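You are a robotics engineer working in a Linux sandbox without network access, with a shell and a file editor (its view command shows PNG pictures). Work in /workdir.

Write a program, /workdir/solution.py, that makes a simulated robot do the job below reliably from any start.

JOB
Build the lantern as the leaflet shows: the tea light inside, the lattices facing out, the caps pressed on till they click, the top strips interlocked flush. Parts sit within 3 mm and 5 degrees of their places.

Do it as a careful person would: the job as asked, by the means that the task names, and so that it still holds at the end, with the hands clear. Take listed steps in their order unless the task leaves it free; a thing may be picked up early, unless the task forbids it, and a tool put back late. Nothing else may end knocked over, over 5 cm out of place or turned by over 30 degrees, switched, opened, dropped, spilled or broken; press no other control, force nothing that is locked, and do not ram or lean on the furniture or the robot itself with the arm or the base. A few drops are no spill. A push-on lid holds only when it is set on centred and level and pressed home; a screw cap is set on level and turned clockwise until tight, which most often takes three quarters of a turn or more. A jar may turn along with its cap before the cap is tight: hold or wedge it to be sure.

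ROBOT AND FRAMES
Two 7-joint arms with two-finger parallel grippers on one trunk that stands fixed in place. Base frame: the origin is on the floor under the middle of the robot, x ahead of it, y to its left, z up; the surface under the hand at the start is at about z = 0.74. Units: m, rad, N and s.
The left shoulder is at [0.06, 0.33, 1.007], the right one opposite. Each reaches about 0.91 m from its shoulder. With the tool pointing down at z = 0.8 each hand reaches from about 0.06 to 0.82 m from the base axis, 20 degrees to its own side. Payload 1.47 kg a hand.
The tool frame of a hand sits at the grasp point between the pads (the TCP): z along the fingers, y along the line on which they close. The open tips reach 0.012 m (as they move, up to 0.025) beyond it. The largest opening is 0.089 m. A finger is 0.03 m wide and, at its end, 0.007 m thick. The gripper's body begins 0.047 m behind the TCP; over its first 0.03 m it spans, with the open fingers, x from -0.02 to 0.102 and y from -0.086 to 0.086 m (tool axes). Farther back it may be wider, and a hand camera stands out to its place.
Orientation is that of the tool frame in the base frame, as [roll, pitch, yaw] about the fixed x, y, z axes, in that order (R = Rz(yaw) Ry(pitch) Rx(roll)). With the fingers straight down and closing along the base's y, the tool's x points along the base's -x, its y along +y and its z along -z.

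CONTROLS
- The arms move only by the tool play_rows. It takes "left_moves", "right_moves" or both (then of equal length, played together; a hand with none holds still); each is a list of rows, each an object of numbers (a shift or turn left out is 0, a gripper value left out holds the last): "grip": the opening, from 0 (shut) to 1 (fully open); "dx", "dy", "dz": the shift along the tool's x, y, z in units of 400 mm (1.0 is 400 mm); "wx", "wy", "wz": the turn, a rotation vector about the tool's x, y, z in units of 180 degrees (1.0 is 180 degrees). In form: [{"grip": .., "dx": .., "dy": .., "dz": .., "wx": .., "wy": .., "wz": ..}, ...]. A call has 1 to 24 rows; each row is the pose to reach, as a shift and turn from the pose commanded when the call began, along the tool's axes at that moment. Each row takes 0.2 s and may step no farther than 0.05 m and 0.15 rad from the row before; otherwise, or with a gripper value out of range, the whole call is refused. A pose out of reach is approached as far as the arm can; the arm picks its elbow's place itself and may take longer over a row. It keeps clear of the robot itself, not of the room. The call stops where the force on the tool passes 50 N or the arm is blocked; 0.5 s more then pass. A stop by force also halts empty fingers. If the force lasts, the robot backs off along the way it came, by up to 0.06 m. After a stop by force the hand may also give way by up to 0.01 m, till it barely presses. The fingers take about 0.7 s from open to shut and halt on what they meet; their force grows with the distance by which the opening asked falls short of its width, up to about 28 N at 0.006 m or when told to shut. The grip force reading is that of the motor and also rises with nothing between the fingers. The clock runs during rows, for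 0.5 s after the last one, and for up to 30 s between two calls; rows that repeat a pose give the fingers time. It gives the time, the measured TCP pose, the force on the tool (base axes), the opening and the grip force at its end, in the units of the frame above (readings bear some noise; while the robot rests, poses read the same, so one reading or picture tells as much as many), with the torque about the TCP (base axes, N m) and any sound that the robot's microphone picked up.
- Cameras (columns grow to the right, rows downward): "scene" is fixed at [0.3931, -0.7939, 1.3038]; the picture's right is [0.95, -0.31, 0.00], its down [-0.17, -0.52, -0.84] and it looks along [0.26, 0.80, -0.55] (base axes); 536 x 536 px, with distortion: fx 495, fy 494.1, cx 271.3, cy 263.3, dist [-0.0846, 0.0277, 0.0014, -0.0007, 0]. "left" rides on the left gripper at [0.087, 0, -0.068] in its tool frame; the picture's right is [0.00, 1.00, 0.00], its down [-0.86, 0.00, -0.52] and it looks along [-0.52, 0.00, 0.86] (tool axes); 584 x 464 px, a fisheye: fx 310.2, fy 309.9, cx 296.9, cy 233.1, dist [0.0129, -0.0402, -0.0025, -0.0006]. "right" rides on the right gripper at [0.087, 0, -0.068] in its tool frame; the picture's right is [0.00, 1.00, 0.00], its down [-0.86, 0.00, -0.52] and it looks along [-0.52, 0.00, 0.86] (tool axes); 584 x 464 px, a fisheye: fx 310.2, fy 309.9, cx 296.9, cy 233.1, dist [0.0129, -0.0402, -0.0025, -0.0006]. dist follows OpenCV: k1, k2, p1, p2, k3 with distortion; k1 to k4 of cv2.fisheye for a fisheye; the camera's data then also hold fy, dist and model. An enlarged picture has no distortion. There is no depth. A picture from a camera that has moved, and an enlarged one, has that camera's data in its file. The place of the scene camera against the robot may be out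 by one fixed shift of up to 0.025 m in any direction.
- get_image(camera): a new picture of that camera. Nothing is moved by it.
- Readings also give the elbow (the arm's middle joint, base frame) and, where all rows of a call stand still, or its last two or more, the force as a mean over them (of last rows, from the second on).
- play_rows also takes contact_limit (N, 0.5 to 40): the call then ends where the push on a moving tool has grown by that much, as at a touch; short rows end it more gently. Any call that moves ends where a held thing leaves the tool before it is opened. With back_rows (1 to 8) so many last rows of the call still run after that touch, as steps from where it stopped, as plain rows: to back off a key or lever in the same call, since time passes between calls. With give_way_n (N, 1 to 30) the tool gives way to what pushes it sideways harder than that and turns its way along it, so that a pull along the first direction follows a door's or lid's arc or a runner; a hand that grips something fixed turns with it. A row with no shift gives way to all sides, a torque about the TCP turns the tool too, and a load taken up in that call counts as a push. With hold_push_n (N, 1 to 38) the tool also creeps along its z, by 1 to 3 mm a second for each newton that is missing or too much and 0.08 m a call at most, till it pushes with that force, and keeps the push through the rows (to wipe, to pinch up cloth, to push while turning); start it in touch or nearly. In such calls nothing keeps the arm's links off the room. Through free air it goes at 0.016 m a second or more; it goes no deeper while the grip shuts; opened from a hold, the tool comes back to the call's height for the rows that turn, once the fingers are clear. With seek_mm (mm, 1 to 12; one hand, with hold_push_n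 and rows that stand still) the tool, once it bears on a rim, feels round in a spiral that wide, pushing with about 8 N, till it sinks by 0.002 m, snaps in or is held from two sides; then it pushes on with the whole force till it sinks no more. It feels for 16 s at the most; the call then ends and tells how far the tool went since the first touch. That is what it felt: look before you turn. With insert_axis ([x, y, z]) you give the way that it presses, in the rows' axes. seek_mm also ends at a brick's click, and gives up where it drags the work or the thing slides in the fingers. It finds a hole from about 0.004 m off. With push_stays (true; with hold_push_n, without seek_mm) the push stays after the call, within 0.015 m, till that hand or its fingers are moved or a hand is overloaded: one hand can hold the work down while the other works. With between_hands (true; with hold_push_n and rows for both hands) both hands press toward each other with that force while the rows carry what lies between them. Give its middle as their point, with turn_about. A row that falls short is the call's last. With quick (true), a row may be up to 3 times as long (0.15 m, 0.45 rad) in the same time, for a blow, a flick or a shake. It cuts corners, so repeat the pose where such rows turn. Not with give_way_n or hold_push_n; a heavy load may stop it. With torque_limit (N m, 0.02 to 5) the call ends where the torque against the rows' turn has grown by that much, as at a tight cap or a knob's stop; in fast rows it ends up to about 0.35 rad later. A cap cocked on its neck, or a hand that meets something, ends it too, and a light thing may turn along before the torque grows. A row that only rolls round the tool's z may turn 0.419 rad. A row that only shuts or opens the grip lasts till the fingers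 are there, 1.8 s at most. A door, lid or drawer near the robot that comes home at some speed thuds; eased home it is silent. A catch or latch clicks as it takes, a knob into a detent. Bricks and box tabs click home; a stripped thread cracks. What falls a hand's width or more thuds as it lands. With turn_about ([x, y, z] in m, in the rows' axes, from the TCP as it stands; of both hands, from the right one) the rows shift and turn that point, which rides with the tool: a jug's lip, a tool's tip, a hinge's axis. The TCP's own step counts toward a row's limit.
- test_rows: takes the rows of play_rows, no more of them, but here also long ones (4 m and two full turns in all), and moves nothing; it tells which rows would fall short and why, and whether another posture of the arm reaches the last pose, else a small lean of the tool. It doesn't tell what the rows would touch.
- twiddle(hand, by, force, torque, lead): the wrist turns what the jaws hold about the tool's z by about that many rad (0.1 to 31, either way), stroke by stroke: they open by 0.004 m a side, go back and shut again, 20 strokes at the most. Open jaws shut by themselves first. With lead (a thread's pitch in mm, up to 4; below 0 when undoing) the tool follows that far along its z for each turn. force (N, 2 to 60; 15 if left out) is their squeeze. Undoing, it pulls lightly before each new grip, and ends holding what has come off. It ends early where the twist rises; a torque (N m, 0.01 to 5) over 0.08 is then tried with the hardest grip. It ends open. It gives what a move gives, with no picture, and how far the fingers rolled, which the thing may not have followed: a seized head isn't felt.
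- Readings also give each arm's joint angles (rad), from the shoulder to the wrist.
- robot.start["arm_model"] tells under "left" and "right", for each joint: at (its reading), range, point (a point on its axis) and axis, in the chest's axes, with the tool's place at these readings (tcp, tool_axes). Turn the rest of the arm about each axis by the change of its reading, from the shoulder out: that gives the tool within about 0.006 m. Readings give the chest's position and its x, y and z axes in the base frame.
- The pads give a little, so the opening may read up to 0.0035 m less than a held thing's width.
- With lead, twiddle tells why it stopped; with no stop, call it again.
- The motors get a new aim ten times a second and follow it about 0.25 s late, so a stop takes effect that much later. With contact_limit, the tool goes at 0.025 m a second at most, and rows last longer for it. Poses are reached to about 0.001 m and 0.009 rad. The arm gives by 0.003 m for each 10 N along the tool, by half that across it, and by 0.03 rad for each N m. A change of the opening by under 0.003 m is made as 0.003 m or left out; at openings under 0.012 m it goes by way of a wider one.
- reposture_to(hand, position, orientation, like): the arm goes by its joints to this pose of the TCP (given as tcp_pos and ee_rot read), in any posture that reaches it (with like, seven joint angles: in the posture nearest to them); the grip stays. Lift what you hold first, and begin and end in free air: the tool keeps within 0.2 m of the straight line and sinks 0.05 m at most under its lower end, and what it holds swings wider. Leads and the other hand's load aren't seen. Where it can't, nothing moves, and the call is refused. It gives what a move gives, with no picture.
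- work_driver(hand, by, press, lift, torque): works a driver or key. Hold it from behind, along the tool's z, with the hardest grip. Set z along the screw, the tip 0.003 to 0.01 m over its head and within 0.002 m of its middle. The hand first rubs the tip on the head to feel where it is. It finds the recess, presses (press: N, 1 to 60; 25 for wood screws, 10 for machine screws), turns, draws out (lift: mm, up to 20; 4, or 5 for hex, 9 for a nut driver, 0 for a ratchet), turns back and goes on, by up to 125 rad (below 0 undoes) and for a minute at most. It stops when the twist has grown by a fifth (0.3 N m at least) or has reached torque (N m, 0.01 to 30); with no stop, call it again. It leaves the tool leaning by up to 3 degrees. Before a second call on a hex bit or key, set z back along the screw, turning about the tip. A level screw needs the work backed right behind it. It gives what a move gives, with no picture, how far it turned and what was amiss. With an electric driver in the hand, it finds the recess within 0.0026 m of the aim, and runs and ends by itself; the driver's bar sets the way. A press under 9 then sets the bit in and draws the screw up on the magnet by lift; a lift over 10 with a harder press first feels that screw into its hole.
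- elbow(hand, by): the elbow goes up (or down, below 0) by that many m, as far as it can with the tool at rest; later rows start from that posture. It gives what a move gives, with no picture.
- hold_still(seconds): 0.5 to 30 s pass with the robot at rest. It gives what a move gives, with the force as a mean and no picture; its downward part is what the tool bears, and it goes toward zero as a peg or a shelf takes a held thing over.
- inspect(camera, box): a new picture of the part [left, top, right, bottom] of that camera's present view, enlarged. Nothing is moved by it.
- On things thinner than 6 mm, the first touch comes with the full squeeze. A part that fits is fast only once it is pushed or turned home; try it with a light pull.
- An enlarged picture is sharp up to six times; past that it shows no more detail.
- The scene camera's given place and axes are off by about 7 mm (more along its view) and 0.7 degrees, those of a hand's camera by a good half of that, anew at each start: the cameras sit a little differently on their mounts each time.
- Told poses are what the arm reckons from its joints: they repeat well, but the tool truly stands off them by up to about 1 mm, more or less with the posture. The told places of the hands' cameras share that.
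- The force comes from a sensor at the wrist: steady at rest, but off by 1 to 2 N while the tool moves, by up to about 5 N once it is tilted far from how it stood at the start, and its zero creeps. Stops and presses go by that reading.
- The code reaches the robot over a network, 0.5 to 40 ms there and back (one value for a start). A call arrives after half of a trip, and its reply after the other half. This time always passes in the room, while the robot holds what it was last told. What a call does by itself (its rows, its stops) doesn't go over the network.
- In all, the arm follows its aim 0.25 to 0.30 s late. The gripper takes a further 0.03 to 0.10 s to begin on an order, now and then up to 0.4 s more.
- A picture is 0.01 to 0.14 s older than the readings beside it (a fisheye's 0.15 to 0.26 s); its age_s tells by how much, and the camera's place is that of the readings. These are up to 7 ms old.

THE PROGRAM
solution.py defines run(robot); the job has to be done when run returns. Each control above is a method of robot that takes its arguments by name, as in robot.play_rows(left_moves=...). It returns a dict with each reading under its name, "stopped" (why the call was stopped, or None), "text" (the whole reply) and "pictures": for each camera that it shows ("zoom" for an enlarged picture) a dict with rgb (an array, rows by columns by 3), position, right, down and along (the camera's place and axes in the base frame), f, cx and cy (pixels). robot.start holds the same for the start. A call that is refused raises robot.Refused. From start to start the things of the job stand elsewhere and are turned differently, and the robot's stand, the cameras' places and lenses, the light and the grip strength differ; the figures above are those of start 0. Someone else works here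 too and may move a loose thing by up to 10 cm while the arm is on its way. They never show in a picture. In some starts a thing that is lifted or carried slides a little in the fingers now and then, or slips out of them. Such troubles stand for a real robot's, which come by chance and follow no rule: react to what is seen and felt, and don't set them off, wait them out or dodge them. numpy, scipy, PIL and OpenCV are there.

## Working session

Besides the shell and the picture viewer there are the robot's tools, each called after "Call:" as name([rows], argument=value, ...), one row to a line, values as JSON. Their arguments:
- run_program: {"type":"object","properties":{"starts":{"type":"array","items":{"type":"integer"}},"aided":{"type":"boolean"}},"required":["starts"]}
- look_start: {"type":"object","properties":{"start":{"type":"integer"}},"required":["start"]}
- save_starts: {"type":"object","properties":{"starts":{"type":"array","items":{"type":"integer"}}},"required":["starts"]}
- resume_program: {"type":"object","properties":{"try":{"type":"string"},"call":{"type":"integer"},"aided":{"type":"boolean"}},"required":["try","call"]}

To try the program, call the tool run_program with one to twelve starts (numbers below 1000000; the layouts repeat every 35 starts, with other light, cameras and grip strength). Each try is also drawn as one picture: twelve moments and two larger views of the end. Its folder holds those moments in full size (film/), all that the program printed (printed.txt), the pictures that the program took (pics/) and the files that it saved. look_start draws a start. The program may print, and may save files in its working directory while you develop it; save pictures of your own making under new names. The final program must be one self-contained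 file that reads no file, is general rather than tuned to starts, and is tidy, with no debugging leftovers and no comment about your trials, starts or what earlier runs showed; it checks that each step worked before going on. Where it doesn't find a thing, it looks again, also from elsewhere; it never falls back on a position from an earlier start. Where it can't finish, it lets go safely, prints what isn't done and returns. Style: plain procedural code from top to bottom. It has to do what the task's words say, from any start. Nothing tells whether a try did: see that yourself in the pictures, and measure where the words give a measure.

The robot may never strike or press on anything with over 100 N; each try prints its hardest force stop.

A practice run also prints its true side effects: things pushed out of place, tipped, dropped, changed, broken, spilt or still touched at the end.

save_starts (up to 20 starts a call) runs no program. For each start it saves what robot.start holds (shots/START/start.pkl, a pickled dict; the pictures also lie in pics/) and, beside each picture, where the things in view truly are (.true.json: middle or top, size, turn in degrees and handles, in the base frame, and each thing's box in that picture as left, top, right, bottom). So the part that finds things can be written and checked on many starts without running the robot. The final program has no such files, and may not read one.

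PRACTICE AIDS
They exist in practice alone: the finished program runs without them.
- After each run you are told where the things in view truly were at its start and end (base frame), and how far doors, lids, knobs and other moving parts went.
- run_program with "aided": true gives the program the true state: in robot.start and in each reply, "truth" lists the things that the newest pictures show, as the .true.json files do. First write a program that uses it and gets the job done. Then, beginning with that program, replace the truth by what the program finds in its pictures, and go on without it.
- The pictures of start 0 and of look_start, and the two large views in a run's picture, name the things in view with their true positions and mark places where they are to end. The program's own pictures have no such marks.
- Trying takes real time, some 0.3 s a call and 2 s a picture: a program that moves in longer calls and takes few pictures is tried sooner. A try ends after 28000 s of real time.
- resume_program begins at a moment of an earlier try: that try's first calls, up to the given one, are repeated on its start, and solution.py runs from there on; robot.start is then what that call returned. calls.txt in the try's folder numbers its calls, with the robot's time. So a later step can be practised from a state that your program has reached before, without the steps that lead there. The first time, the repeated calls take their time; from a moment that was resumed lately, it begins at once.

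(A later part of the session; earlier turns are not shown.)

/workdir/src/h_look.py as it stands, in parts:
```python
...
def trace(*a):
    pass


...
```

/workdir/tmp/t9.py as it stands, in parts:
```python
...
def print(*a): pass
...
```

Call:
run_program(starts=[51,59,52,48,49,50,66,70,71,76,78,79])

```text
start 51: the program ran to its end; ended at 874 s after 485 calls; force stops 0; side effects: none; picture: runs/019_start51/film.png
truly, at the start (base frame, m): 
truly, at the end (base frame, m): lantern base middle [0.501, 0.15, 0.751], turned -91.0 degrees; battery tea light middle [0.501, 0.15, 0.776], turned -37.0 degrees; grooved post middle [0.447, 0.205, 0.83], turned -91.0 degrees; lattice panel middle [0.502, 0.204, 0.824], turned 179.0 degrees; notched strip middle [0.501, 0.129, 0.901], turned 179.0 degrees; grooved post middle [0.557, 0.204, 0.83], turned 179.0 degrees; lattice panel middle [0.501, 0.095, 0.824], turned 0.0 degrees; notched strip middle [0.502, 0.171, 0.901], turned -1.0 degrees; grooved post middle [0.446, 0.095, 0.83], turned -1.0 degrees; lattice panel middle [0.446, 0.15, 0.824], turned -91.0 degrees; notched strip middle [0.523, 0.15, 0.901], turned -91.0 degrees; grooved post middle [0.556, 0.094, 0.83], turned 89.0 degrees; lattice panel middle [0.556, 0.149, 0.824], turned 89.0 degrees; notched strip middle [0.481, 0.15, 0.901], turned -91.0 degrees; lantern top frame middle [0.502, 0.15, 0.894], turned -1.0 degrees; cherry cap middle [0.447, 0.205, 0.911], turned 33.0 degrees
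trouble 265 the fingers met something over the frame
trouble 267 the frame is not where it was
DONE

start 59: the program ran to its end; ended at 684 s after 407 calls; force stops 0; side effects: none; picture: runs/019_start59/film.png
truly, at the start (base frame, m): 
truly, at the end (base frame, m): lantern base middle [0.452, 0.205, 0.751], turned 90.0 degrees; battery tea light middle [0.452, 0.205, 0.776], turned -75.0 degrees; grooved post middle [0.397, 0.26, 0.83], turned -90.0 degrees; lattice panel middle [0.397, 0.205, 0.824], turned -90.0 degrees; notched strip middle [0.474, 0.205, 0.901], turned -90.0 degrees; grooved post middle [0.397, 0.15, 0.83], turned 0.0 degrees; lattice panel middle [0.453, 0.15, 0.824], turned 0.0 degrees; notched strip middle [0.432, 0.205, 0.901], turned -90.0 degrees; grooved post middle [0.507, 0.26, 0.83], turned -180.0 degrees; lattice panel middle [0.507, 0.205, 0.824], turned 90.0 degrees; notched strip middle [0.453, 0.226, 0.901], turned 0.0 degrees; grooved post middle [0.507, 0.15, 0.83], turned 90.0 degrees; lattice panel middle [0.452, 0.26, 0.824], turned -180.0 degrees; notched strip middle [0.453, 0.184, 0.901], turned 0.0 degrees; lantern top frame middle [0.453, 0.205, 0.894], turned -90.0 degrees; cherry cap middle [0.397, 0.15, 0.911], turned 134.0 degrees
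DONE

start 52: the program ran to its end; ended at 761 s after 425 calls; force stops 0; side effects: none; picture: runs/019_start52/film.png
truly, at the start (base frame, m): 
truly, at the end (base frame, m): lantern base middle [0.455, 0.19, 0.751], turned 73.0 degrees; battery tea light middle [0.455, 0.19, 0.776], turned -170.0 degrees; grooved post middle [0.418, 0.259, 0.83], turned -107.0 degrees; lattice panel middle [0.471, 0.242, 0.824], turned 163.0 degrees; notched strip middle [0.449, 0.17, 0.901], turned -17.0 degrees; grooved post middle [0.386, 0.153, 0.83], turned -17.0 degrees; lattice panel middle [0.44, 0.137, 0.824], turned -17.0 degrees; notched strip middle [0.461, 0.21, 0.901], turned -17.0 degrees; grooved post middle [0.524, 0.227, 0.83], turned 165.0 degrees; lattice panel middle [0.508, 0.174, 0.824], turned 73.0 degrees; notched strip middle [0.476, 0.184, 0.901], turned 73.0 degrees; grooved post middle [0.492, 0.121, 0.83], turned 73.0 degrees; lattice panel middle [0.402, 0.206, 0.824], turned -107.0 degrees; notched strip middle [0.435, 0.197, 0.901], turned 73.0 degrees; lantern top frame middle [0.455, 0.19, 0.894], turned -107.0 degrees; cherry cap middle [0.387, 0.153, 0.912], turned 80.0 degrees
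DONE

start 48: the program ran to its end; ended at 690 s after 406 calls; force stops 0; side effects: none; picture: runs/019_start48/film.png
truly, at the start (base frame, m): 
truly, at the end (base frame, m): lantern base middle [0.511, 0.121, 0.751], turned -59.0 degrees; battery tea light middle [0.511, 0.121, 0.776], turned 102.0 degrees; grooved post middle [0.53, 0.196, 0.83], turned -149.0 degrees; lattice panel middle [0.559, 0.148, 0.824], turned 121.0 degrees; notched strip middle [0.493, 0.11, 0.901], turned -59.0 degrees; grooved post middle [0.492, 0.045, 0.83], turned 31.0 degrees; lattice panel middle [0.483, 0.168, 0.824], turned -149.0 degrees; notched strip middle [0.529, 0.131, 0.901], turned -59.0 degrees; grooved post middle [0.587, 0.102, 0.83], turned 120.0 degrees; lattice panel middle [0.54, 0.073, 0.824], turned 31.0 degrees; notched strip middle [0.523, 0.103, 0.901], turned 31.0 degrees; grooved post middle [0.436, 0.139, 0.83], turned -60.0 degrees; lattice panel middle [0.464, 0.092, 0.824], turned -59.0 degrees; notched strip middle [0.5, 0.139, 0.901], turned -149.0 degrees; lantern top frame middle [0.511, 0.12, 0.894], turned -59.0 degrees; cherry cap middle [0.436, 0.139, 0.911], turned -90.0 degrees
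DONE

start 49: the program ran to its end; ended at 703 s after 405 calls; force stops 0; side effects: none; picture: runs/019_start49/film.png
truly, at the start (base frame, m): 
truly, at the end (base frame, m): lantern base middle [0.542, 0.116, 0.751], turned -84.0 degrees; battery tea light middle [0.542, 0.116, 0.776], turned -111.0 degrees; grooved post middle [0.591, 0.177, 0.83], turned -174.0 degrees; lattice panel middle [0.597, 0.122, 0.824], turned 97.0 degrees; notched strip middle [0.563, 0.119, 0.901], turned 97.0 degrees; grooved post middle [0.603, 0.068, 0.83], turned 97.0 degrees; lattice panel middle [0.548, 0.062, 0.824], turned 7.0 degrees; notched strip middle [0.521, 0.115, 0.901], turned 97.0 degrees; grooved post middle [0.494, 0.055, 0.83], turned 6.0 degrees; lattice panel middle [0.487, 0.11, 0.824], turned -84.0 degrees; notched strip middle [0.545, 0.096, 0.901], turned -174.0 degrees; grooved post middle [0.481, 0.165, 0.83], turned -84.0 degrees; lattice panel middle [0.536, 0.171, 0.824], turned -173.0 degrees; notched strip middle [0.539, 0.138, 0.901], turned 6.0 degrees; lantern top frame middle [0.542, 0.117, 0.894], turned 6.0 degrees; cherry cap middle [0.494, 0.055, 0.911], turned 170.0 degrees
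DONE

start 50: the program ran to its end; ended at 779 s after 439 calls; force stops 0; side effects: none; picture: runs/019_start50/film.png
truly, at the start (base frame, m): 
truly, at the end (base frame, m): lantern base middle [0.531, 0.082, 0.751], turned 113.0 degrees; battery tea light middle [0.531, 0.083, 0.776], turned -67.0 degrees; grooved post middle [0.56, 0.154, 0.83], turned -157.0 degrees; lattice panel middle [0.553, 0.032, 0.824], turned 23.0 degrees; notched strip middle [0.55, 0.091, 0.901], turned 113.0 degrees; grooved post middle [0.502, 0.01, 0.83], turned 23.0 degrees; lattice panel middle [0.581, 0.104, 0.824], turned 113.0 degrees; notched strip middle [0.512, 0.074, 0.901], turned 113.0 degrees; grooved post middle [0.603, 0.053, 0.83], turned 113.0 degrees; lattice panel middle [0.51, 0.133, 0.824], turned -157.0 degrees; notched strip middle [0.539, 0.063, 0.901], turned -157.0 degrees; grooved post middle [0.459, 0.111, 0.83], turned -66.0 degrees; lattice panel middle [0.48, 0.061, 0.824], turned -67.0 degrees; notched strip middle [0.523, 0.102, 0.901], turned -157.0 degrees; lantern top frame middle [0.531, 0.082, 0.894], turned 113.0 degrees; cherry cap middle [0.56, 0.154, 0.911], turned 19.0 degrees
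trouble 250 the cap is not where it was
DONE

start 66: the program ran to its end; ended at 766 s after 438 calls; force stops 0; side effects: none; picture: runs/019_start66/film.png
truly, at the start (base frame, m): 
truly, at the end (base frame, m): lantern base middle [0.557, 0.068, 0.751], turned 99.0 degrees; battery tea light middle [0.557, 0.068, 0.776], turned 142.0 degrees; grooved post middle [0.603, 0.131, 0.83], turned -171.0 degrees; lattice panel middle [0.612, 0.077, 0.824], turned 99.0 degrees; notched strip middle [0.537, 0.064, 0.901], turned -81.0 degrees; grooved post middle [0.621, 0.022, 0.83], turned 100.0 degrees; lattice panel middle [0.567, 0.014, 0.824], turned 9.0 degrees; notched strip middle [0.578, 0.071, 0.901], turned -81.0 degrees; grooved post middle [0.512, 0.005, 0.83], turned 9.0 degrees; lattice panel middle [0.549, 0.123, 0.824], turned -171.0 degrees; notched strip middle [0.554, 0.089, 0.901], turned 9.0 degrees; grooved post middle [0.495, 0.114, 0.83], turned -81.0 degrees; lattice panel middle [0.503, 0.059, 0.824], turned -81.0 degrees; notched strip middle [0.561, 0.047, 0.901], turned -171.0 degrees; lantern top frame middle [0.557, 0.068, 0.894], turned -81.0 degrees; cherry cap middle [0.603, 0.131, 0.911], turned -74.0 degrees
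DONE

start 70: the program ran to its end; ended at 686 s after 411 calls; force stops 0; side effects: none; picture: runs/019_start70/film.png
truly, at the start (base frame, m): lantern base middle [0.615, 0.077, 0.751], turned -153.0 degrees; battery tea light middle [0.455, 0.028, 0.76], turned -34.0 degrees; grooved post middle [0.47, -0.07, 0.826], turned -180.0 degrees; lattice panel middle [0.48, 0.28, 0.806], turned -90.0 degrees; notched strip middle [0.853, -0.219, 0.748], turned 20.0 degrees; grooved post middle [0.535, -0.07, 0.826], turned 90.0 degrees; lattice panel middle [0.54, 0.28, 0.806], turned -90.0 degrees; notched strip middle [0.398, -0.373, 0.748], turned 131.0 degrees; grooved post middle [0.6, -0.07, 0.826], turned 90.0 degrees; lattice panel middle [0.6, 0.28, 0.806], turned -90.0 degrees; notched strip middle [0.59, -0.237, 0.748], turned -105.0 degrees; grooved post middle [0.665, -0.07, 0.826], turned -180.0 degrees; lattice panel middle [0.66, 0.28, 0.806], turned -90.0 degrees; notched strip middle [0.513, -0.232, 0.748], turned -97.0 degrees; lantern top frame middle [0.616, 0.46, 0.747], turned 167.0 degrees; cherry cap middle [0.478, -0.121, 0.749], turned -89.0 degrees
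truly, at the end (base frame, m): lantern base middle [0.553, 0.08, 0.751], turned -151.0 degrees; battery tea light middle [0.553, 0.079, 0.776], turned -36.0 degrees; grooved post middle [0.575, 0.155, 0.83], turned -151.0 degrees; lattice panel middle [0.581, 0.032, 0.824], turned 29.0 degrees; notched strip middle [0.536, 0.069, 0.901], turned 119.0 degrees; grooved post middle [0.629, 0.059, 0.83], turned 119.0 degrees; lattice panel middle [0.602, 0.106, 0.824], turned 119.0 degrees; notched strip middle [0.572, 0.09, 0.901], turned 119.0 degrees; grooved post middle [0.533, 0.005, 0.83], turned 30.0 degrees; lattice panel middle [0.527, 0.128, 0.824], turned -151.0 degrees; notched strip middle [0.564, 0.061, 0.901], turned -150.0 degrees; grooved post middle [0.479, 0.1, 0.83], turned -61.0 degrees; lattice panel middle [0.506, 0.052, 0.824], turned -61.0 degrees; notched strip middle [0.544, 0.098, 0.901], turned -151.0 degrees; lantern top frame middle [0.554, 0.08, 0.894], turned 119.0 degrees; cherry cap middle [0.575, 0.155, 0.911], turned 61.0 degrees
DONE

start 71: the program ran to its end; ended at 110 s after 39 calls; force stops 0; side effects: none; picture: runs/019_start71/film.png
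truly, at the start (base frame, m): lantern base middle [0.699, 0.162, 0.751], turned 37.0 degrees; battery tea light middle [0.476, 0.234, 0.76], turned -155.0 degrees; grooved post middle [0.52, 0.03, 0.826], turned -180.0 degrees; lattice panel middle [0.53, 0.38, 0.806], turned -90.0 degrees; notched strip middle [0.869, -0.062, 0.748], turned -37.0 degrees; grooved post middle [0.585, 0.03, 0.826], turned 90.0 degrees; lattice panel middle [0.59, 0.38, 0.806], turned -90.0 degrees; notched strip middle [0.519, -0.196, 0.748], turned 42.0 degrees; grooved post middle [0.65, 0.03, 0.826], turned 90.0 degrees; lattice panel middle [0.65, 0.38, 0.806], turned -90.0 degrees; notched strip middle [0.639, -0.072, 0.748], turned -76.0 degrees; grooved post middle [0.715, 0.03, 0.826], turned -180.0 degrees; lattice panel middle [0.71, 0.38, 0.806], turned -90.0 degrees; notched strip middle [0.595, -0.088, 0.748], turned -95.0 degrees; lantern top frame middle [0.589, 0.589, 0.747], turned -76.0 degrees; cherry cap middle [0.521, -0.055, 0.749], turned -156.0 degrees
truly, at the end (base frame, m): lantern base middle [0.699, 0.162, 0.751], turned 37.0 degrees; battery tea light middle [0.476, 0.234, 0.76], turned -155.0 degrees; grooved post middle [0.52, 0.03, 0.826], turned -180.0 degrees; lattice panel middle [0.53, 0.38, 0.806], turned -90.0 degrees; notched strip middle [0.869, -0.062, 0.748], turned -37.0 degrees; grooved post middle [0.585, 0.03, 0.826], turned 90.0 degrees; lattice panel middle [0.59, 0.38, 0.806], turned -90.0 degrees; notched strip middle [0.519, -0.196, 0.748], turned 42.0 degrees; grooved post middle [0.65, 0.03, 0.826], turned 90.0 degrees; lattice panel middle [0.65, 0.38, 0.806], turned -90.0 degrees; notched strip middle [0.639, -0.072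, 0.748], turned -76.0 degrees; grooved post middle [0.715, 0.03, 0.826], turned -180.0 degrees; lattice panel middle [0.71, 0.38, 0.806], turned -90.0 degrees; notched strip middle [0.595, -0.088, 0.748], turned -95.0 degrees; lantern top frame middle [0.589, 0.589, 0.747], turned -76.0 degrees; cherry cap middle [0.521, -0.055, 0.749], turned -156.0 degrees
trouble 37 no way to move the lower strip
trouble 37 no way to move the lower strip
trouble 37 no way to move the lower strip
END gave up

start 76: the program ran to its end; ended at 134 s after 50 calls; force stops 0; side effects: none; picture: runs/019_start76/film.png
truly, at the start (base frame, m): lantern base middle [0.679, 0.144, 0.751], turned -81.0 degrees; battery tea light middle [0.504, -0.125, 0.76], turned 76.0 degrees; grooved post middle [0.57, -0.02, 0.826], turned -180.0 degrees; lattice panel middle [0.58, 0.33, 0.806], turned -90.0 degrees; notched strip middle [0.606, -0.173, 0.748], turned 112.0 degrees; grooved post middle [0.635, -0.02, 0.826], turned 90.0 degrees; lattice panel middle [0.64, 0.33, 0.806], turned -90.0 degrees; notched strip middle [0.541, 0.174, 0.748], turned 66.0 degrees; grooved post middle [0.7, -0.02, 0.826], turned 90.0 degrees; lattice panel middle [0.7, 0.33, 0.806], turned -90.0 degrees; notched strip middle [0.679, -0.135, 0.748], turned -83.0 degrees; grooved post middle [0.765, -0.02, 0.826], turned -180.0 degrees; lattice panel middle [0.76, 0.33, 0.806], turned -90.0 degrees; notched strip middle [0.834, -0.075, 0.748], turned -77.0 degrees; lantern top frame middle [0.761, 0.523, 0.747], turned -32.0 degrees; cherry cap middle [0.545, -0.188, 0.749], turned 175.0 degrees
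truly, at the end (base frame, m): lantern base middle [0.679, 0.144, 0.751], turned -81.0 degrees; battery tea light middle [0.504, -0.125, 0.76], turned 76.0 degrees; grooved post middle [0.57, -0.02, 0.826], turned -180.0 degrees; lattice panel middle [0.58, 0.33, 0.806], turned -90.0 degrees; notched strip middle [0.606, -0.173, 0.748], turned 112.0 degrees; grooved post middle [0.635, -0.02, 0.826], turned 90.0 degrees; lattice panel middle [0.64, 0.33, 0.806], turned -90.0 degrees; notched strip middle [0.481, 0.29, 0.748], turned -90.0 degrees; grooved post middle [0.7, -0.02, 0.826], turned 90.0 degrees; lattice panel middle [0.7, 0.33, 0.806], turned -90.0 degrees; notched strip middle [0.679, -0.135, 0.748], turned -83.0 degrees; grooved post middle [0.765, -0.02, 0.826], turned -180.0 degrees; lattice panel middle [0.76, 0.33, 0.806], turned -90.0 degrees; notched strip middle [0.834, -0.075, 0.748], turned -77.0 degrees; lantern top frame middle [0.761, 0.523, 0.747], turned -32.0 degrees; cherry cap middle [0.545, -0.188, 0.749], turned 175.0 degrees
trouble 48 no way to move the upper strip
trouble 48 no way to move the upper strip
trouble 48 no way to move the upper strip
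END gave up

start 78: the program ran to its end; ended at 696 s after 402 calls; force stops 0; side effects: none; picture: runs/019_start78/film.png
truly, at the start (base frame, m): lantern base middle [0.598, 0.05, 0.751], turned 14.0 degrees; battery tea light middle [0.355, 0.248, 0.76], turned 169.0 degrees; grooved post middle [0.42, -0.12, 0.826], turned -180.0 degrees; lattice panel middle [0.43, 0.23, 0.806], turned -90.0 degrees; notched strip middle [0.451, 0.095, 0.748], turned 120.0 degrees; grooved post middle [0.485, -0.12, 0.826], turned 90.0 degrees; lattice panel middle [0.49, 0.23, 0.806], turned -90.0 degrees; notched strip middle [0.428, -0.263, 0.748], turned 81.0 degrees; grooved post middle [0.55, -0.12, 0.826], turned 90.0 degrees; lattice panel middle [0.55, 0.23, 0.806], turned -90.0 degrees; notched strip middle [0.524, -0.239, 0.748], turned -62.0 degrees; grooved post middle [0.615, -0.12, 0.826], turned -180.0 degrees; lattice panel middle [0.61, 0.23, 0.806], turned -90.0 degrees; notched strip middle [0.582, -0.245, 0.748], turned -87.0 degrees; lantern top frame middle [0.596, 0.432, 0.747], turned -99.0 degrees; cherry cap middle [0.398, -0.354, 0.749], turned -96.0 degrees
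truly, at the end (base frame, m): lantern base middle [0.552, 0.049, 0.751], turned 19.0 degrees; battery tea light middle [0.553, 0.049, 0.776], turned 121.0 degrees; grooved post middle [0.587, 0.119, 0.83], turned -161.0 degrees; lattice panel middle [0.605, 0.067, 0.824], turned 109.0 degrees; notched strip middle [0.572, 0.056, 0.901], turned 109.0 degrees; grooved post middle [0.622, 0.015, 0.83], turned 108.0 degrees; lattice panel middle [0.57, -0.002, 0.824], turned 19.0 degrees; notched strip middle [0.533, 0.042, 0.901], turned 109.0 degrees; grooved post middle [0.518, -0.02, 0.83], turned 18.0 degrees; lattice panel middle [0.535, 0.102, 0.824], turned -161.0 degrees; notched strip middle [0.546, 0.069, 0.901], turned 19.0 degrees; grooved post middle [0.483, 0.084, 0.83], turned -71.0 degrees; lattice panel middle [0.5, 0.032, 0.824], turned -71.0 degrees; notched strip middle [0.559, 0.029, 0.901], turned 19.0 degrees; lantern top frame middle [0.553, 0.049, 0.894], turned -161.0 degrees; cherry cap middle [0.587, 0.119, 0.911], turned -137.0 degrees
DONE

start 79: the program ran to its end; ended at 545 s after 283 calls; force stops 0; side effects: none; picture: runs/019_start79/film.png
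truly, at the start (base frame, m): lantern base middle [0.666, 0.038, 0.751], turned -91.0 degrees; battery tea light middle [0.46, 0.117, 0.76], turned 64.0 degrees; grooved post middle [0.52, -0.12, 0.826], turned -180.0 degrees; lattice panel middle [0.53, 0.23, 0.806], turned -90.0 degrees; notched strip middle [0.502, -0.016, 0.748], turned -46.0 degrees; grooved post middle [0.585, -0.12, 0.826], turned 90.0 degrees; lattice panel middle [0.59, 0.23, 0.806], turned -90.0 degrees; notched strip middle [0.798, -0.362, 0.748], turned -126.0 degrees; grooved post middle [0.65, -0.12, 0.826], turned 90.0 degrees; lattice panel middle [0.65, 0.23, 0.806], turned -90.0 degrees; notched strip middle [0.568, -0.267, 0.748], turned -60.0 degrees; grooved post middle [0.715, -0.12, 0.826], turned -180.0 degrees; lattice panel middle [0.71, 0.23, 0.806], turned -90.0 degrees; notched strip middle [0.649, -0.223, 0.748], turned -87.0 degrees; lantern top frame middle [0.658, 0.415, 0.747], turned 125.0 degrees; cherry cap middle [0.532, -0.421, 0.749], turned 72.0 degrees
truly, at the end (base frame, m): lantern base middle [0.494, 0.013, 0.751], turned -73.0 degrees; battery tea light middle [0.494, 0.013, 0.776], turned 51.0 degrees; grooved post middle [0.459, -0.056, 0.83], turned 17.0 degrees; lattice panel middle [0.53, 0.23, 0.806], turned -90.0 degrees; notched strip middle [0.46, -0.17, 0.748], turned -45.0 degrees; grooved post middle [0.53, 0.082, 0.83], turned -161.0 degrees; lattice panel middle [0.59, 0.23, 0.806], turned -90.0 degrees; notched strip middle [0.798, -0.362, 0.748], turned -126.0 degrees; grooved post middle [0.564, -0.023, 0.83], turned 107.0 degrees; lattice panel middle [0.572, 0.413, 0.757], turned 104.0 degrees; notched strip middle [0.568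, -0.267, 0.748], turned -60.0 degrees; grooved post middle [0.425, 0.049, 0.83], turned -73.0 degrees; lattice panel middle [0.478, 0.065, 0.824], turned -163.0 degrees; notched strip middle [0.649, -0.223, 0.748], turned -87.0 degrees; lantern top frame middle [0.658, 0.415, 0.747], turned 125.0 degrees; cherry cap middle [0.532, -0.421, 0.749], turned 72.0 degrees
trouble 246 the panel is not in the fingers
END the panel is not to be found
```

View /workdir/runs/019_start79/film.png

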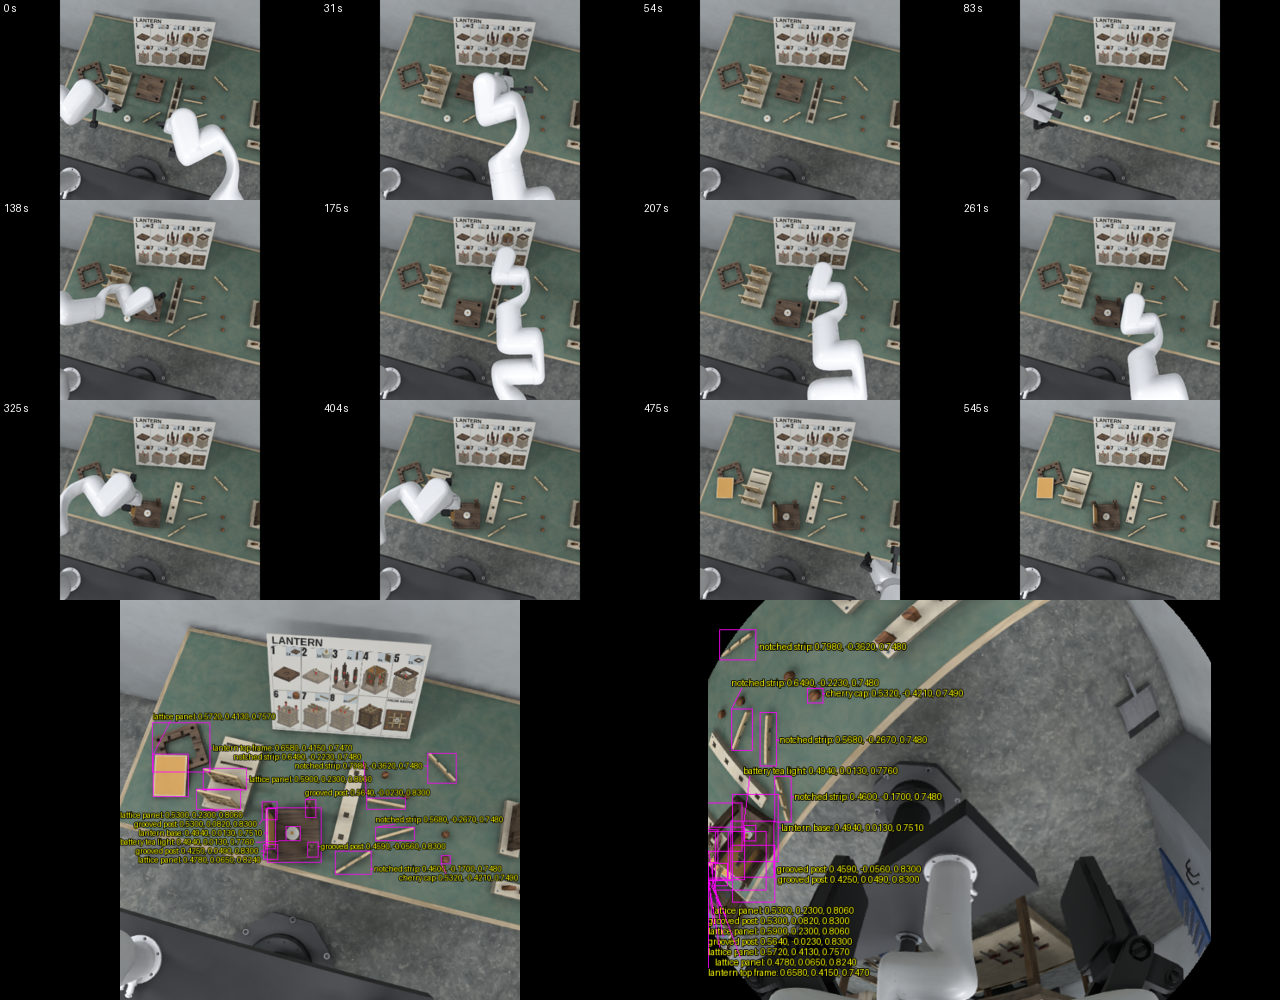

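```bash
cd /workdir && cat tmp/calls.py tmp/t13.py; python3 tmp/calls.py 019_start79 225 250; tail -40 runs/019_start79/trace.txt
```

```text
import pickle,sys,numpy as np
L=pickle.load(open(f'runs/{sys.argv[1]}/log.pkl','rb'))
a0=int(sys.argv[2]); b0=int(sys.argv[3]) if len(sys.argv)>3 else len(L)
for i in range(a0%len(L),b0):
    n,a,q=L[i]
    if n=='play_rows':
        h='left' if 'left_moves' in a else 'right'; r=a[h+'_moves'][-1]
        print(i,h[0],len(a[h+'_moves']),a.get('contact_limit',''),[round(r[k]*(400 if k[0]=='d' else 180),1) for k in ('dx','dy','dz','wx','wy','wz')],q[h+'_tcp_pos'],q[h+'_ee_rot'],'F',q[h+'_contact_force'],'w',q[h+'_width'],q[h+'_joint angles'] if '-j' in sys.argv[0:1] or len(sys.argv)>4 else '',[l[:150] for l in q['text'].split('\n') if not l.startswith(('right_','chest','left_','time','left joints','right joints'))] or '')
    else: print(i,n,a)
exec(open('tmp/dev.py').read())
import glob,sys
def snapcell(run,k=-1):
    f=sorted(glob.glob(f'runs/{run}/snap_*.pkl'))[k]; cell.update(pickle.load(open(f,'rb')))
    L=pickle.load(open(f'runs/{run}/log.pkl','rb')); n=int(f[-8:-4]); cell['reading']=[q for _,_,q in L[:n] if 'left_tcp_pos' in q][-1]; return L
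def show():
    for p in cell['parts']:
        if 'seat' not in p: print(p['kind'],p['pose'][:3,3].round(3),round(yaw_of(p['pose'])/DEG),p.get('lost',''))
def survey_of(run,first=True):
    """survey pictures of a run with the cameras fixed as in its first snapshot"""
    snapcell(run,0); fs=[f for f in sorted(glob.glob(f'runs/{run}/pics/*.png')) if f.endswith(('left.png','right.png')) and not os.path.basename(f).startswith('000')]
    fs=fs[:16] if first else fs[-16:]
    return [load(f,cell['camera_fix']['left' if 'left' in os.path.basename(f) else 'right']) for f in fs]
225 l 23 3 [2.7, 0.3, 111.1, 0.0, 0.0, 0.0] [0.4793, 0.063, 0.8934] [-3.142, 0.018, 0.25] F [-0.2, -0.4, -1.5] w 0.006  ["stopped in row 21 (left hand): the force on the tool changed by as much as was asked; the commanded pose now lies on the row's line, as far along as t"]
226 l 4 6 [0.4, 0.1, 18.2, 0.0, 0.0, 0.0] [0.4803, 0.0632, 0.8873] [3.14, 0.029, 0.25] F [0.3, -0.7, -2.7] w 0.006  ["stopped in row 4 (left hand): the force on the tool changed by as much as was asked; the commanded pose now lies on the row's line, as far along as th"]
227 l 23 8 [-2.7, -0.3, -113.4, 0.0, 0.0, 0.0] [0.4798, 0.0634, 1.0022] [3.141, 0.026, 0.249] F [0.4, -0.7, -0.2] w 0.006  
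228 inspect {'camera': 'left', 'box': [111, 67, 490, 446]}
229 l 2  [-0.6, -1.6, 1.9, -0.2, 0.2, -2.5] [0.4789, 0.0647, 1.0007] [3.141, 0.017, 0.297] F [0.3, -0.4, -0.3] w 0.006  
230 inspect {'camera': 'left', 'box': [115, 77, 484, 446]}
231 l 2  [-0.4, 0.1, 0.4, 0.0, 0.0, 0.0] [0.4789, 0.0648, 1.0006] [3.141, 0.019, 0.297] F [0.5, -0.4, -0.2] w 0.006  
232 l 8 3 [0.3, 0.0, 14.3, 0.0, 0.0, 0.0] [0.4788, 0.0646, 0.9858] [3.141, 0.019, 0.297] F [0.4, -0.5, -0.4] w 0.006  
233 l 23 3 [2.3, 0.1, 110.4, 0.0, 0.0, 0.0] [0.4784, 0.0649, 0.8749] [3.141, 0.014, 0.297] F [2.2, -0.5, -0.2] w 0.006  
234 l 5 3 [0.2, 0.0, 9.6, 0.0, 0.0, 0.0] [0.4788, 0.0646, 0.8719] [-3.14, 0.016, 0.297] F [1.3, -0.2, 0.4] w 0.006  ["stopped in row 4 (left hand): the force on the tool changed by as much as was asked; the commanded pose now lies on the row's line, as far along as th"]
235 l 4 6 [0.1, 0.0, 6.6, 0.0, 0.0, 0.0] [0.4788, 0.0643, 0.8718] [-3.138, 0.014, 0.298] F [1.5, 0.0, 0.0] w 0.006  ["stopped in row 4 (left hand): the force on the tool changed by as much as was asked; the commanded pose now lies on the row's line, as far along as th"]
236 l 1  [0.0, 0.0, 0.0, 0.0, 0.0, 0.0] [0.4788, 0.0644, 0.8718] [-3.138, 0.016, 0.296] F [0.6, -0.7, 0.1] w 0.02  
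237 l 5  [-0.2, 0.1, -40.0, 0.0, 0.0, 0.0] [0.4791, 0.0644, 0.9119] [-3.14, 0.021, 0.297] F [0.5, -0.6, -0.1] w 0.02  
238 inspect {'camera': 'left', 'box': [132, 90, 472, 430]}
239 l 23  [211.3, -108.7, 13.8, 1.1, 0.8, 106.9] [0.6493, 0.2298, 0.8932] [-3.138, -0.003, -1.573] F [0.5, -0.8, 0.2] w 0.02  
240 inspect {'camera': 'left', 'box': [165, 104, 437, 376]}
241 l 2  [-1.0, 0.7, 10.0, -0.2, -0.2, -0.2] [0.649, 0.2304, 0.8837] [3.136, 0.003, -1.573] F [0.2, -0.4, -0.1] w 0.02  
242 l 6 5 [0.1, -0.1, 30.0, 0.0, 0.0, 0.0] [0.6492, 0.2303, 0.8531] [3.136, 0.003, -1.573] F [0.2, -0.8, -0.3] w 0.02  
243 l 1  [0.0, 0.0, 0.0, 0.0, 0.0, 0.0] [0.6493, 0.2303, 0.8533] [3.14, 0.004, -1.57] F [0.9, -0.6, -0.3] w 0.006  
244 l 5 10 [-0.0, 0.0, -22.0, 0.0, 0.0, 0.0] [0.6495, 0.2306, 0.8764] [3.136, 0.003, -1.569] F [0.4, -0.5, -0.4] w 0.006  
245 l 17  [235.0, 209.6, -156.2, 0.1, 0.1, -17.2] [0.6406, 0.2212, 1.0546] [-3.141, 0.003, -1.553] F [0.5, -0.7, -0.5] w 0.0  ['heard: thud, thud', 'stopped in row 7 (left hand): the held thing left the tool; the commanded pose is now the measured one']
246 l 20  [-384.5, 303.8, -64.4, -0.2, 0.1, -129.1] [0.3293, 0.6004, 1.1203] [-3.141, -0.002, 0.699] F [0.5, -0.8, 0.0] w 0.0  
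247 reposture_to {'hand': 'left', 'position': [0.33, 0.6, 1.12], 'orientation': [3.141592653589793, 0.0, 0.7000000000000002], 'like': [0, -0.4, 0.65, 1.9, 0.25, 1.55, 0]}
248 r 12  [-84.1, -177.1, 20.3, 11.1, 30.3, -39.0] [0.38, -0.4089, 1.1003] [-3.14, -0.546, 0.002] F [-0.9, 0.4, 0.9] w 0.0889  
249 get_image {'camera': 'right'}
    #43 panel m=0.93 [-0.05 -0.02 -0.12  0.05 -0.02  0.  ]
  align [-0.12  0.42  0.07  0.2  -2.53 -3.1 ]
  down 3 2.5 [0.9, -0.5, 0.6]
  down 6 2.9 [0.8, -0.1, 0.8]
    #44 lantern m=0.93 [-3.55  1.04 -0.81  0.05  0.14  0.62]
    #44 lantern m=0.91 [ 0.24 -0.07  0.01  0.03 -0.01 -0.26]
    #44 panel m=0.96 [ 0.14 -0.21 -0.1  -0.07  0.12  0.11]
  align [ 7.17 -0.25  0.11 -0.52 -3.22 14.22]
    #45 lantern m=0.94 [-0.3  -0.07 -0.92  0.03  0.22  0.05]
    #45 lantern m=0.89 [ 0.11  0.04 -0.04  0.05 -0.02 -0.04]
    #45 panel m=0.91 [-0.05  0.11  0.05  0.1  -0.   -0.2 ]
  align [ 0.01  0.45  0.68  2.12 -4.64 -2.51]
  down 3 24.2 [-0.2, -0.4, -1.5]
  down 6 18.1 [0.3, -0.7, -2.7]
    #46 lantern m=0.92 [-3.55  2.54 -0.49  0.07  0.16  2.39]
    #46 lantern m=0.92 [0.11 0.15 0.08 0.06 0.02 0.1 ]
    #46 panel m=0.94 [-0.13 -0.01  0.05 -0.02 -0.09  0.09]
  align [ 0.28 -1.42 -1.92  2.35  3.43 44.42]
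    #47 lantern m=0.91 [ 0.44  0.08 -0.75  0.05  0.16 -0.01]
    #47 lantern m=0.88 [ 0.13  0.41  0.04  0.08 -0.02  0.15]
    #47 panel m=0.94 [-0.05 -0.12 -0.01 -0.06 -0.02  0.11]
  align [ 0.57  0.15 -0.37  1.74 -5.68 -0.89]
  down 3 2.6 [1.3, -0.2, 0.4]
  down 6 2.5 [1.5, 0.0, 0.0]
    #48 lantern m=0.89 [-1.09 -0.5  -0.29  0.04  0.16  0.46]
    #48 lantern m=0.88 [ 0.3   0.02 -0.32  0.02 -0.11 -0.06]
    #48 panel m=1.00 [-0.01  0.16 -0.01 -0.19 -0.02  0.01]
  seat 1.0 [-0.01  0.16 -0.01 -0.19 -0.02  0.01]
== call 239 fit_next t=452 wall=713
panel left -0.0 3
    #49 panel m=0.89 [-1.13 -2.4  -0.72 -0.04 -0.06  0.04]
  width 0.006 [0.9, -0.6, -0.3] 26.7 [ 0.83 -1.7  -0.32 -1.59 -4.   -0.18]
TROUBLE the panel is not in the fingers stopped in row 7 (left hand): the held thing left the tool; the commanded pose is now the measured one thud, thud
== call 246 trouble t=466 wall=723
  unwind left [-1.332, -0.351, 0.431, 1.916, 0.145, 1.545, -0.229]
  now [-0.714, -0.312, -0.056, 1.918, -0.019, 1.531, -0.07] 472.0
again panel [0.64 0.22 0.95] False
END the panel is not to be found
== call 281 end t=540 wall=784
WALL {'play_rows': 588, 'get_image': 28, 'reposture_to': 3, 'inspect': 44}
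```

```bash
cd /workdir && cat > tmp/stats.py <<'E'
import sys,glob,re,collections,numpy as np
D=collections.defaultdict(list); tries=collections.defaultdict(list); seat=collections.defaultdict(list); slide=[]; low=[]
for f in sorted(sum([glob.glob(f'runs/{p}*/trace.txt') for p in sys.argv[1:]],[])):
    run=f.split('/')[1]; kind=None; downs=[]; aligns=0
    for l in open(f):
        m=re.match(r'(light|post|panel|frame|cap|lower strip|upper strip) (left|right) ',l)
        if m: kind=m.group(1); downs=[]; aligns=0
        if l.startswith('== call'): callno=l.split()[2]
        if l.startswith('  down'): downs.append(float(l.split()[2]))
        m=re.match(r'\s+#(\d+) (\S+) m=(\S+) \[(.*)\]',l)
        if m:
            v=np.array(m.group(4).split(),float)
            if float(m.group(3))<0.72: low.append((run,m.group(1),m.group(2),m.group(3)))
            if m.group(2)!='lantern' and abs(v[2])>3.5: slide.append((run,m.group(1),m.group(2),v[:3].tolist()))
        if l.startswith('  seat'):
            D[kind].append(downs[-1]); seat[kind].append(np.array(l.split('[')[1].split(']')[0].split(),float))
            if len(downs)>1: tries[kind].append((run[-7:],callno,downs))
for k in D: print(k,len(D[k]),'last down pct',np.percentile(D[k],[0,10,50,90,100]).round(1),'seat max',abs(np.array(seat[k])).max(0))
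for k in tries:
    for t in tries[k]: print(k,t)
print('slides',slide); print('low',low)
E
python3 tmp/stats.py 019
```

```text
light 10 last down pct [0.7 0.8 1.2 1.9 2.2] seat max [0.69 0.39 1.88 0.36 0.31 0.  ]
post 40 last down pct [-2.  -1.2 -0.6  0.1  1.6] seat max [0.68 0.92 2.01 0.23 0.24 0.41]
panel 37 last down pct [-0.3 -0.   0.7  1.5  2.5] seat max [0.16 0.54 0.62 0.21 0.1  0.58]
frame 9 last down pct [0.  0.1 0.4 1.  1.2] seat max [0.83 0.86 0.5  0.15 0.13 0.35]
cap 36 last down pct [1.8 2.2 2.8 3.8 4.5] seat max [0.83 0.69 3.94 0.58 0.4  0.  ]
lower strip 18 last down pct [-1.  -0.9 -0.3  0.1  0.4] seat max [0.75 0.45 1.11 0.67 0.61 0.33]
upper strip 18 last down pct [-0.9 -0.9  0.4  2.1  2.4] seat max [0.57 0.3  1.06 0.64 0.58 0.3 ]
post ('start48', '67', [10.1, -1.1])
post ('start50', '56', [10.5, -1.1])
post ('start51', '84', [10.1, 9.9, -1.3])
post ('start59', '92', [10.1, -1.2])
post ('start59', '114', [9.8, -1.0])
post ('start78', '108', [10.2, -0.7])
cap ('start48', '271', [8.4, 2.6])
cap ('start51', '316', [10.2, 4.0])
cap ('start66', '244', [7.5, 1.8])
lower strip ('start49', '346', [5.3, 3.6, -0.8])
lower strip ('start50', '382', [7.7, 0.1])
lower strip ('start78', '353', [4.2, -0.5])
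upper strip ('start50', '401', [8.4, 1.7])
upper strip ('start51', '452', [6.3, 0.6])
upper strip ('start59', '355', [9.1, 9.1, 8.3, -0.9])
upper strip ('start59', '378', [5.0, 4.8, 0.5])
upper strip ('start66', '371', [6.1, 0.4])
upper strip ('start66', '389', [6.1, 6.1, 6.2, 6.1, 13.6, 5.7, 5.3, 6.3, 5.6, 2.1])
upper strip ('start70', '393', [2.6, 2.4])
panel ('start51', '220', [125.4, 1.6])
panel ('start52', '190', [18.2, 2.5])
panel ('start79', '144', [2.7, 2.7, 28.6, 2.7, 23.4, 18.3, 3.5, 3.4, 23.4, 19.4, 2.5, 2.9, 24.2, 18.1, 2.6, 2.5])
slides [('019_start48', '47', 'frame', [-0.01, 0.66, 4.06]), ('019_start51', '67', 'cap', [-0.56, -0.22, 3.7]), ('019_start52', '32', 'panel', [4.73, -0.43, 10.76]), ('019_start52', '32', 'panel', [0.57, 0.62, 33.74]), ('019_start59', '53', 'cap', [0.11, 0.26, 3.94])]
low [('019_start50', '52', 'cap', '0.06'), ('019_start51', '58', 'frame', '0.36'), ('019_start52', '32', 'panel', '0.66')]
```

```bash
cd /workdir && grep -n "== call 144" -A 26 runs/019_start79/trace.txt | cut -c1-110; python3 tmp/calls.py 019_start79 144 166 | cut -c1-190; grep -n "== call 389" -A 45 runs/019_start66/trace.txt | grep -v lantern | cut -c1-110
```

```text
105:== call 144 fit_next t=276 wall=401
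106-panel left -0.0 2
107-    #26 panel m=0.89 [-1.43 -0.54 -0.45 -0.08 -0.05  0.03]
108-  width 0.006 [0.3, -0.5, 0.2] 26.8 [-0.93  0.54 -0.14 -0.6   2.    7.25]
109-    #27 lantern m=0.92 [-2.93  1.02 -0.63  0.02  0.09 -0.72]
110-    #27 lantern m=0.92 [ 0.4   0.07 -0.1   0.01 -0.01 -0.11]
111-    #27 panel m=0.95 [-0.48  0.87 -0.02  0.02 -0.43  0.25]
112-  align [ 1.07 -1.12 -1.25  0.49  5.85 -6.22]
113-    #28 lantern m=0.91 [ 0.48 -0.03 -0.64  0.    0.16  0.54]
114-    #28 lantern m=0.86 [ 0.44  0.32 -0.06  0.05 -0.01  0.04]
115-    #28 panel m=0.97 [ 0.71  0.12 -0.43 -0.03  0.38 -0.09]
116-  align [ 1.51 -0.45 -0.76  1.02 -2.12  6.27]
117-    #29 lantern m=0.92 [ 0.09 -0.35 -0.57  0.03  0.12 -0.02]
118-    #29 lantern m=0.92 [ 0.41  0.13 -0.03  0.02 -0.01 -0.06]
119-    #29 panel m=0.97 [ 0.7  -0.11 -0.54 -0.    0.37 -0.07]
120-  align [ 1.59  0.59 -0.17  0.01 -8.    2.87]
121-    #30 lantern m=0.95 [-0.55  0.03 -0.59  0.03  0.25  0.04]
122-    #30 lantern m=0.94 [ 0.3   0.17 -0.1   0.04 -0.01 -0.01]
123-    #30 panel m=0.96 [ 0.38 -0.02 -0.38  0.02  0.17 -0.05]
124-  align [  0.55   0.53  -0.75   0.7  -13.18   3.55]
125-    #31 lantern m=0.93 [ 0.04  0.33 -0.57  0.02  0.22 -0.  ]
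126-    #31 lantern m=0.91 [ 0.32  0.1  -0.09  0.03 -0.01 -0.2 ]
127-    #31 panel m=0.95 [ 0.23 -0.08 -0.06  0.01  0.13 -0.02]
128-  align [ 1.12 -1.01  0.14 -0.97 -5.87 -9.12]
129-  down 3 2.7 [0.9, 0.0, 1.4]
130-  down 6 2.7 [1.5, 0.3, 0.2]
131-    #32 lantern m=0.93 [-2.64  0.    0.14  0.03  0.18  1.06]
144 r 24  [-533.6, -198.7, -203.9, 1.0, -0.0, 136.6] [0.331, -0.5993, 1.1215] [3.136, 0.002, -0.698] F [-0.7, -0.5, 0.6] w 0.0359  
145 r 1  [0.0, 0.0, 0.0, 0.0, 0.0, 0.0] [0.331, -0.5991, 1.1215] [3.136, 0.002, -0.698] F [-0.7, -0.4, 0.5] w 0.0359  
146 l 20  [52.1, 527.6, 227.1, 0.1, -0.0, -49.9] [0.7099, 0.2295, 0.8942] [3.14, -0.002, 1.574] F [-0.1, -0.1, -0.4] w 0.02  
147 inspect {'camera': 'left', 'box': [169, 103, 439, 374]}
148 l 2  [1.2, -0.3, 11.2, 0.1, -0.1, 0.2] [0.71, 0.2312, 0.8832] [3.141, -0.002, 1.564] F [0.1, -0.3, 0.0] w 0.02  
149 l 7 5 [0.0, 0.0, 30.0, 0.0, 0.0, 0.0] [0.71, 0.2304, 0.8534] [3.14, -0.002, 1.564] F [0.3, -0.3, 0.1] w 0.02  
150 l 1  [0.0, 0.0, 0.0, 0.0, 0.0, 0.0] [0.71, 0.2305, 0.8534] [3.141, -0.002, 1.564] F [0.3, -0.5, 0.2] w 0.006  
151 l 5 10 [-0.0, -0.0, -22.0, 0.0, 0.0, 0.0] [0.7098, 0.2304, 0.8758] [3.14, -0.002, 1.564] F [0.2, -0.4, -0.1] w 0.006  
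152 l 21  [-167.1, -196.8, -156.6, 0.0, 0.1, 83.5] [0.5126, 0.0645, 1.0323] [3.142, 0.0, 0.108] F [0.1, -0.3, -0.2] w 0.006  
153 inspect {'camera': 'left', 'box': [115, 76, 484, 445]}
154 l 2  [-0.8, -0.8, 1.2, 0.0, 0.0, 0.0] [0.5116, 0.0651, 1.0315] [3.142, 0.0, 0.106] F [0.2, -0.2, -0.1] w 0.006  
155 l 10 3 [-0.0, 0.0, 29.0, 0.0, 0.0, 0.0] [0.5117, 0.0648, 1.0025] [3.142, 0.0, 0.106] F [0.1, -0.4, -0.1] w 0.006  
156 inspect {'camera': 'left', 'box': [117, 79, 484, 446]}
157 l 2  [-1.5, -0.5, 0.8, 0.0, 0.0, 0.0] [0.5105, 0.0655, 1.0015] [3.142, 0.0, 0.106] F [0.3, -0.5, -0.4] w 0.006  
158 inspect {'camera': 'left', 'box': [117, 78, 485, 446]}
159 l 2  [-1.6, 0.6, 0.2, 0.0, 0.0, 0.0] [0.5084, 0.065, 1.0015] [3.142, 0.0, 0.106] F [0.6, -0.4, -0.2] w 0.006  
160 inspect {'camera': 'left', 'box': [115, 75, 487, 446]}
161 l 2  [0.9, 0.5, 0.7, -0.0, -0.8, -0.2] [0.5097, 0.0641, 1.0003] [3.14, 0.009, 0.115] F [0.2, -0.3, -0.2] w 0.006  
162 inspect {'camera': 'left', 'box': [114, 76, 485, 447]}
163 l 2  [-0.5, -0.9, -0.1, 0.1, -0.3, 0.5] [0.5096, 0.0655, 1.0003] [3.14, 0.018, 0.106] F [0.0, -0.3, -0.1] w 0.006  
164 l 7 3 [0.3, 0.0, 13.9, 0.0, 0.0, 0.0] [0.509, 0.065, 0.9867] [3.138, 0.018, 0.106] F [0.1, -0.4, 0.0] w 0.006  
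165 l 23 3 [2.1, 0.1, 111.2, 0.0, 0.0, 0.0] [0.5094, 0.0653, 0.8763] [3.14, 0.01, 0.111] F [2.2, 0.0, 1.6] w 0.006  
348:== call 389 fit_next t=690 wall=909
349-upper strip right -0.0 2
350-    #81 upper_strip m=0.93 [ 0.74  0.18 -1.33  0.01 -0.02 -0.17]
351-  side upper strip -41
352-  width 0.008 [-0.2, 0.1, 0.4] 24.9 [-0.38  0.44 -0.26 -0.59 -0.    4.27]
355-    #82 upper_strip m=0.92 [ 1.89  0.81 -0.95  0.01  0.38 -0.03]
356-  align [-2.11  0.65 -6.51 -5.68 11.88  2.58]
359-    #83 upper_strip m=0.92 [ 0.03  0.23 -0.15  0.01  0.16 -0.12]
360-  align [ 0.36  0.33  0.79  0.17  1.8  -5.06]
361-  down 3 6.1 [-0.1, 0.3, 0.6]
362-  down 6 6.1 [-0.3, 0.1, 0.3]
365-    #84 upper_strip m=0.92 [ 0.   -0.03 -0.22  0.01 -0.08  0.  ]
366-  align [-0.24 -0.42  0.42 -0.72  3.92 -6.09]
367-  down 3 6.2 [-0.4, 0.2, 0.6]
368-  down 6 6.1 [-0.5, 0.0, 0.6]
371-    #85 upper_strip m=0.92 [ 0.05 -0.01 -0.01 -0.02 -0.04  0.01]
372-  align [-1.29  0.12 -0.28  0.04  0.7  -4.6 ]
375-    #86 upper_strip m=0.91 [ 0.03  0.01  0.04 -0.    0.04 -0.  ]
376-  align [-0.25 -0.18  0.04 -0.14  0.89 -4.76]
377-  down 3 13.6 [-0.5, 0.2, 0.6]
380-    #87 upper_strip m=0.90 [-0.01 -0.01 -0.06 -0.01  0.04 -0.01]
381-  align [ 2.16  0.21 -0.22 -0.18  1.84 -4.63]
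384-    #88 upper_strip m=0.91 [ 0.06 -0.15  0.01  0.    0.02  0.09]
385-  align [-0.13 -0.41 -0.24 -0.27  2.34 -5.52]
386-  down 3 5.7 [-0.5, 0.0, -0.1]
387-  down 6 5.3 [-0.6, -0.1, -0.1]
390-    #89 upper_strip m=0.91 [-0.09 -0.03 -0.05  0.01 -0.1   0.02]
391-  align [-0.95 -1.24 -0.52 -1.32  0.97 -3.19]
```

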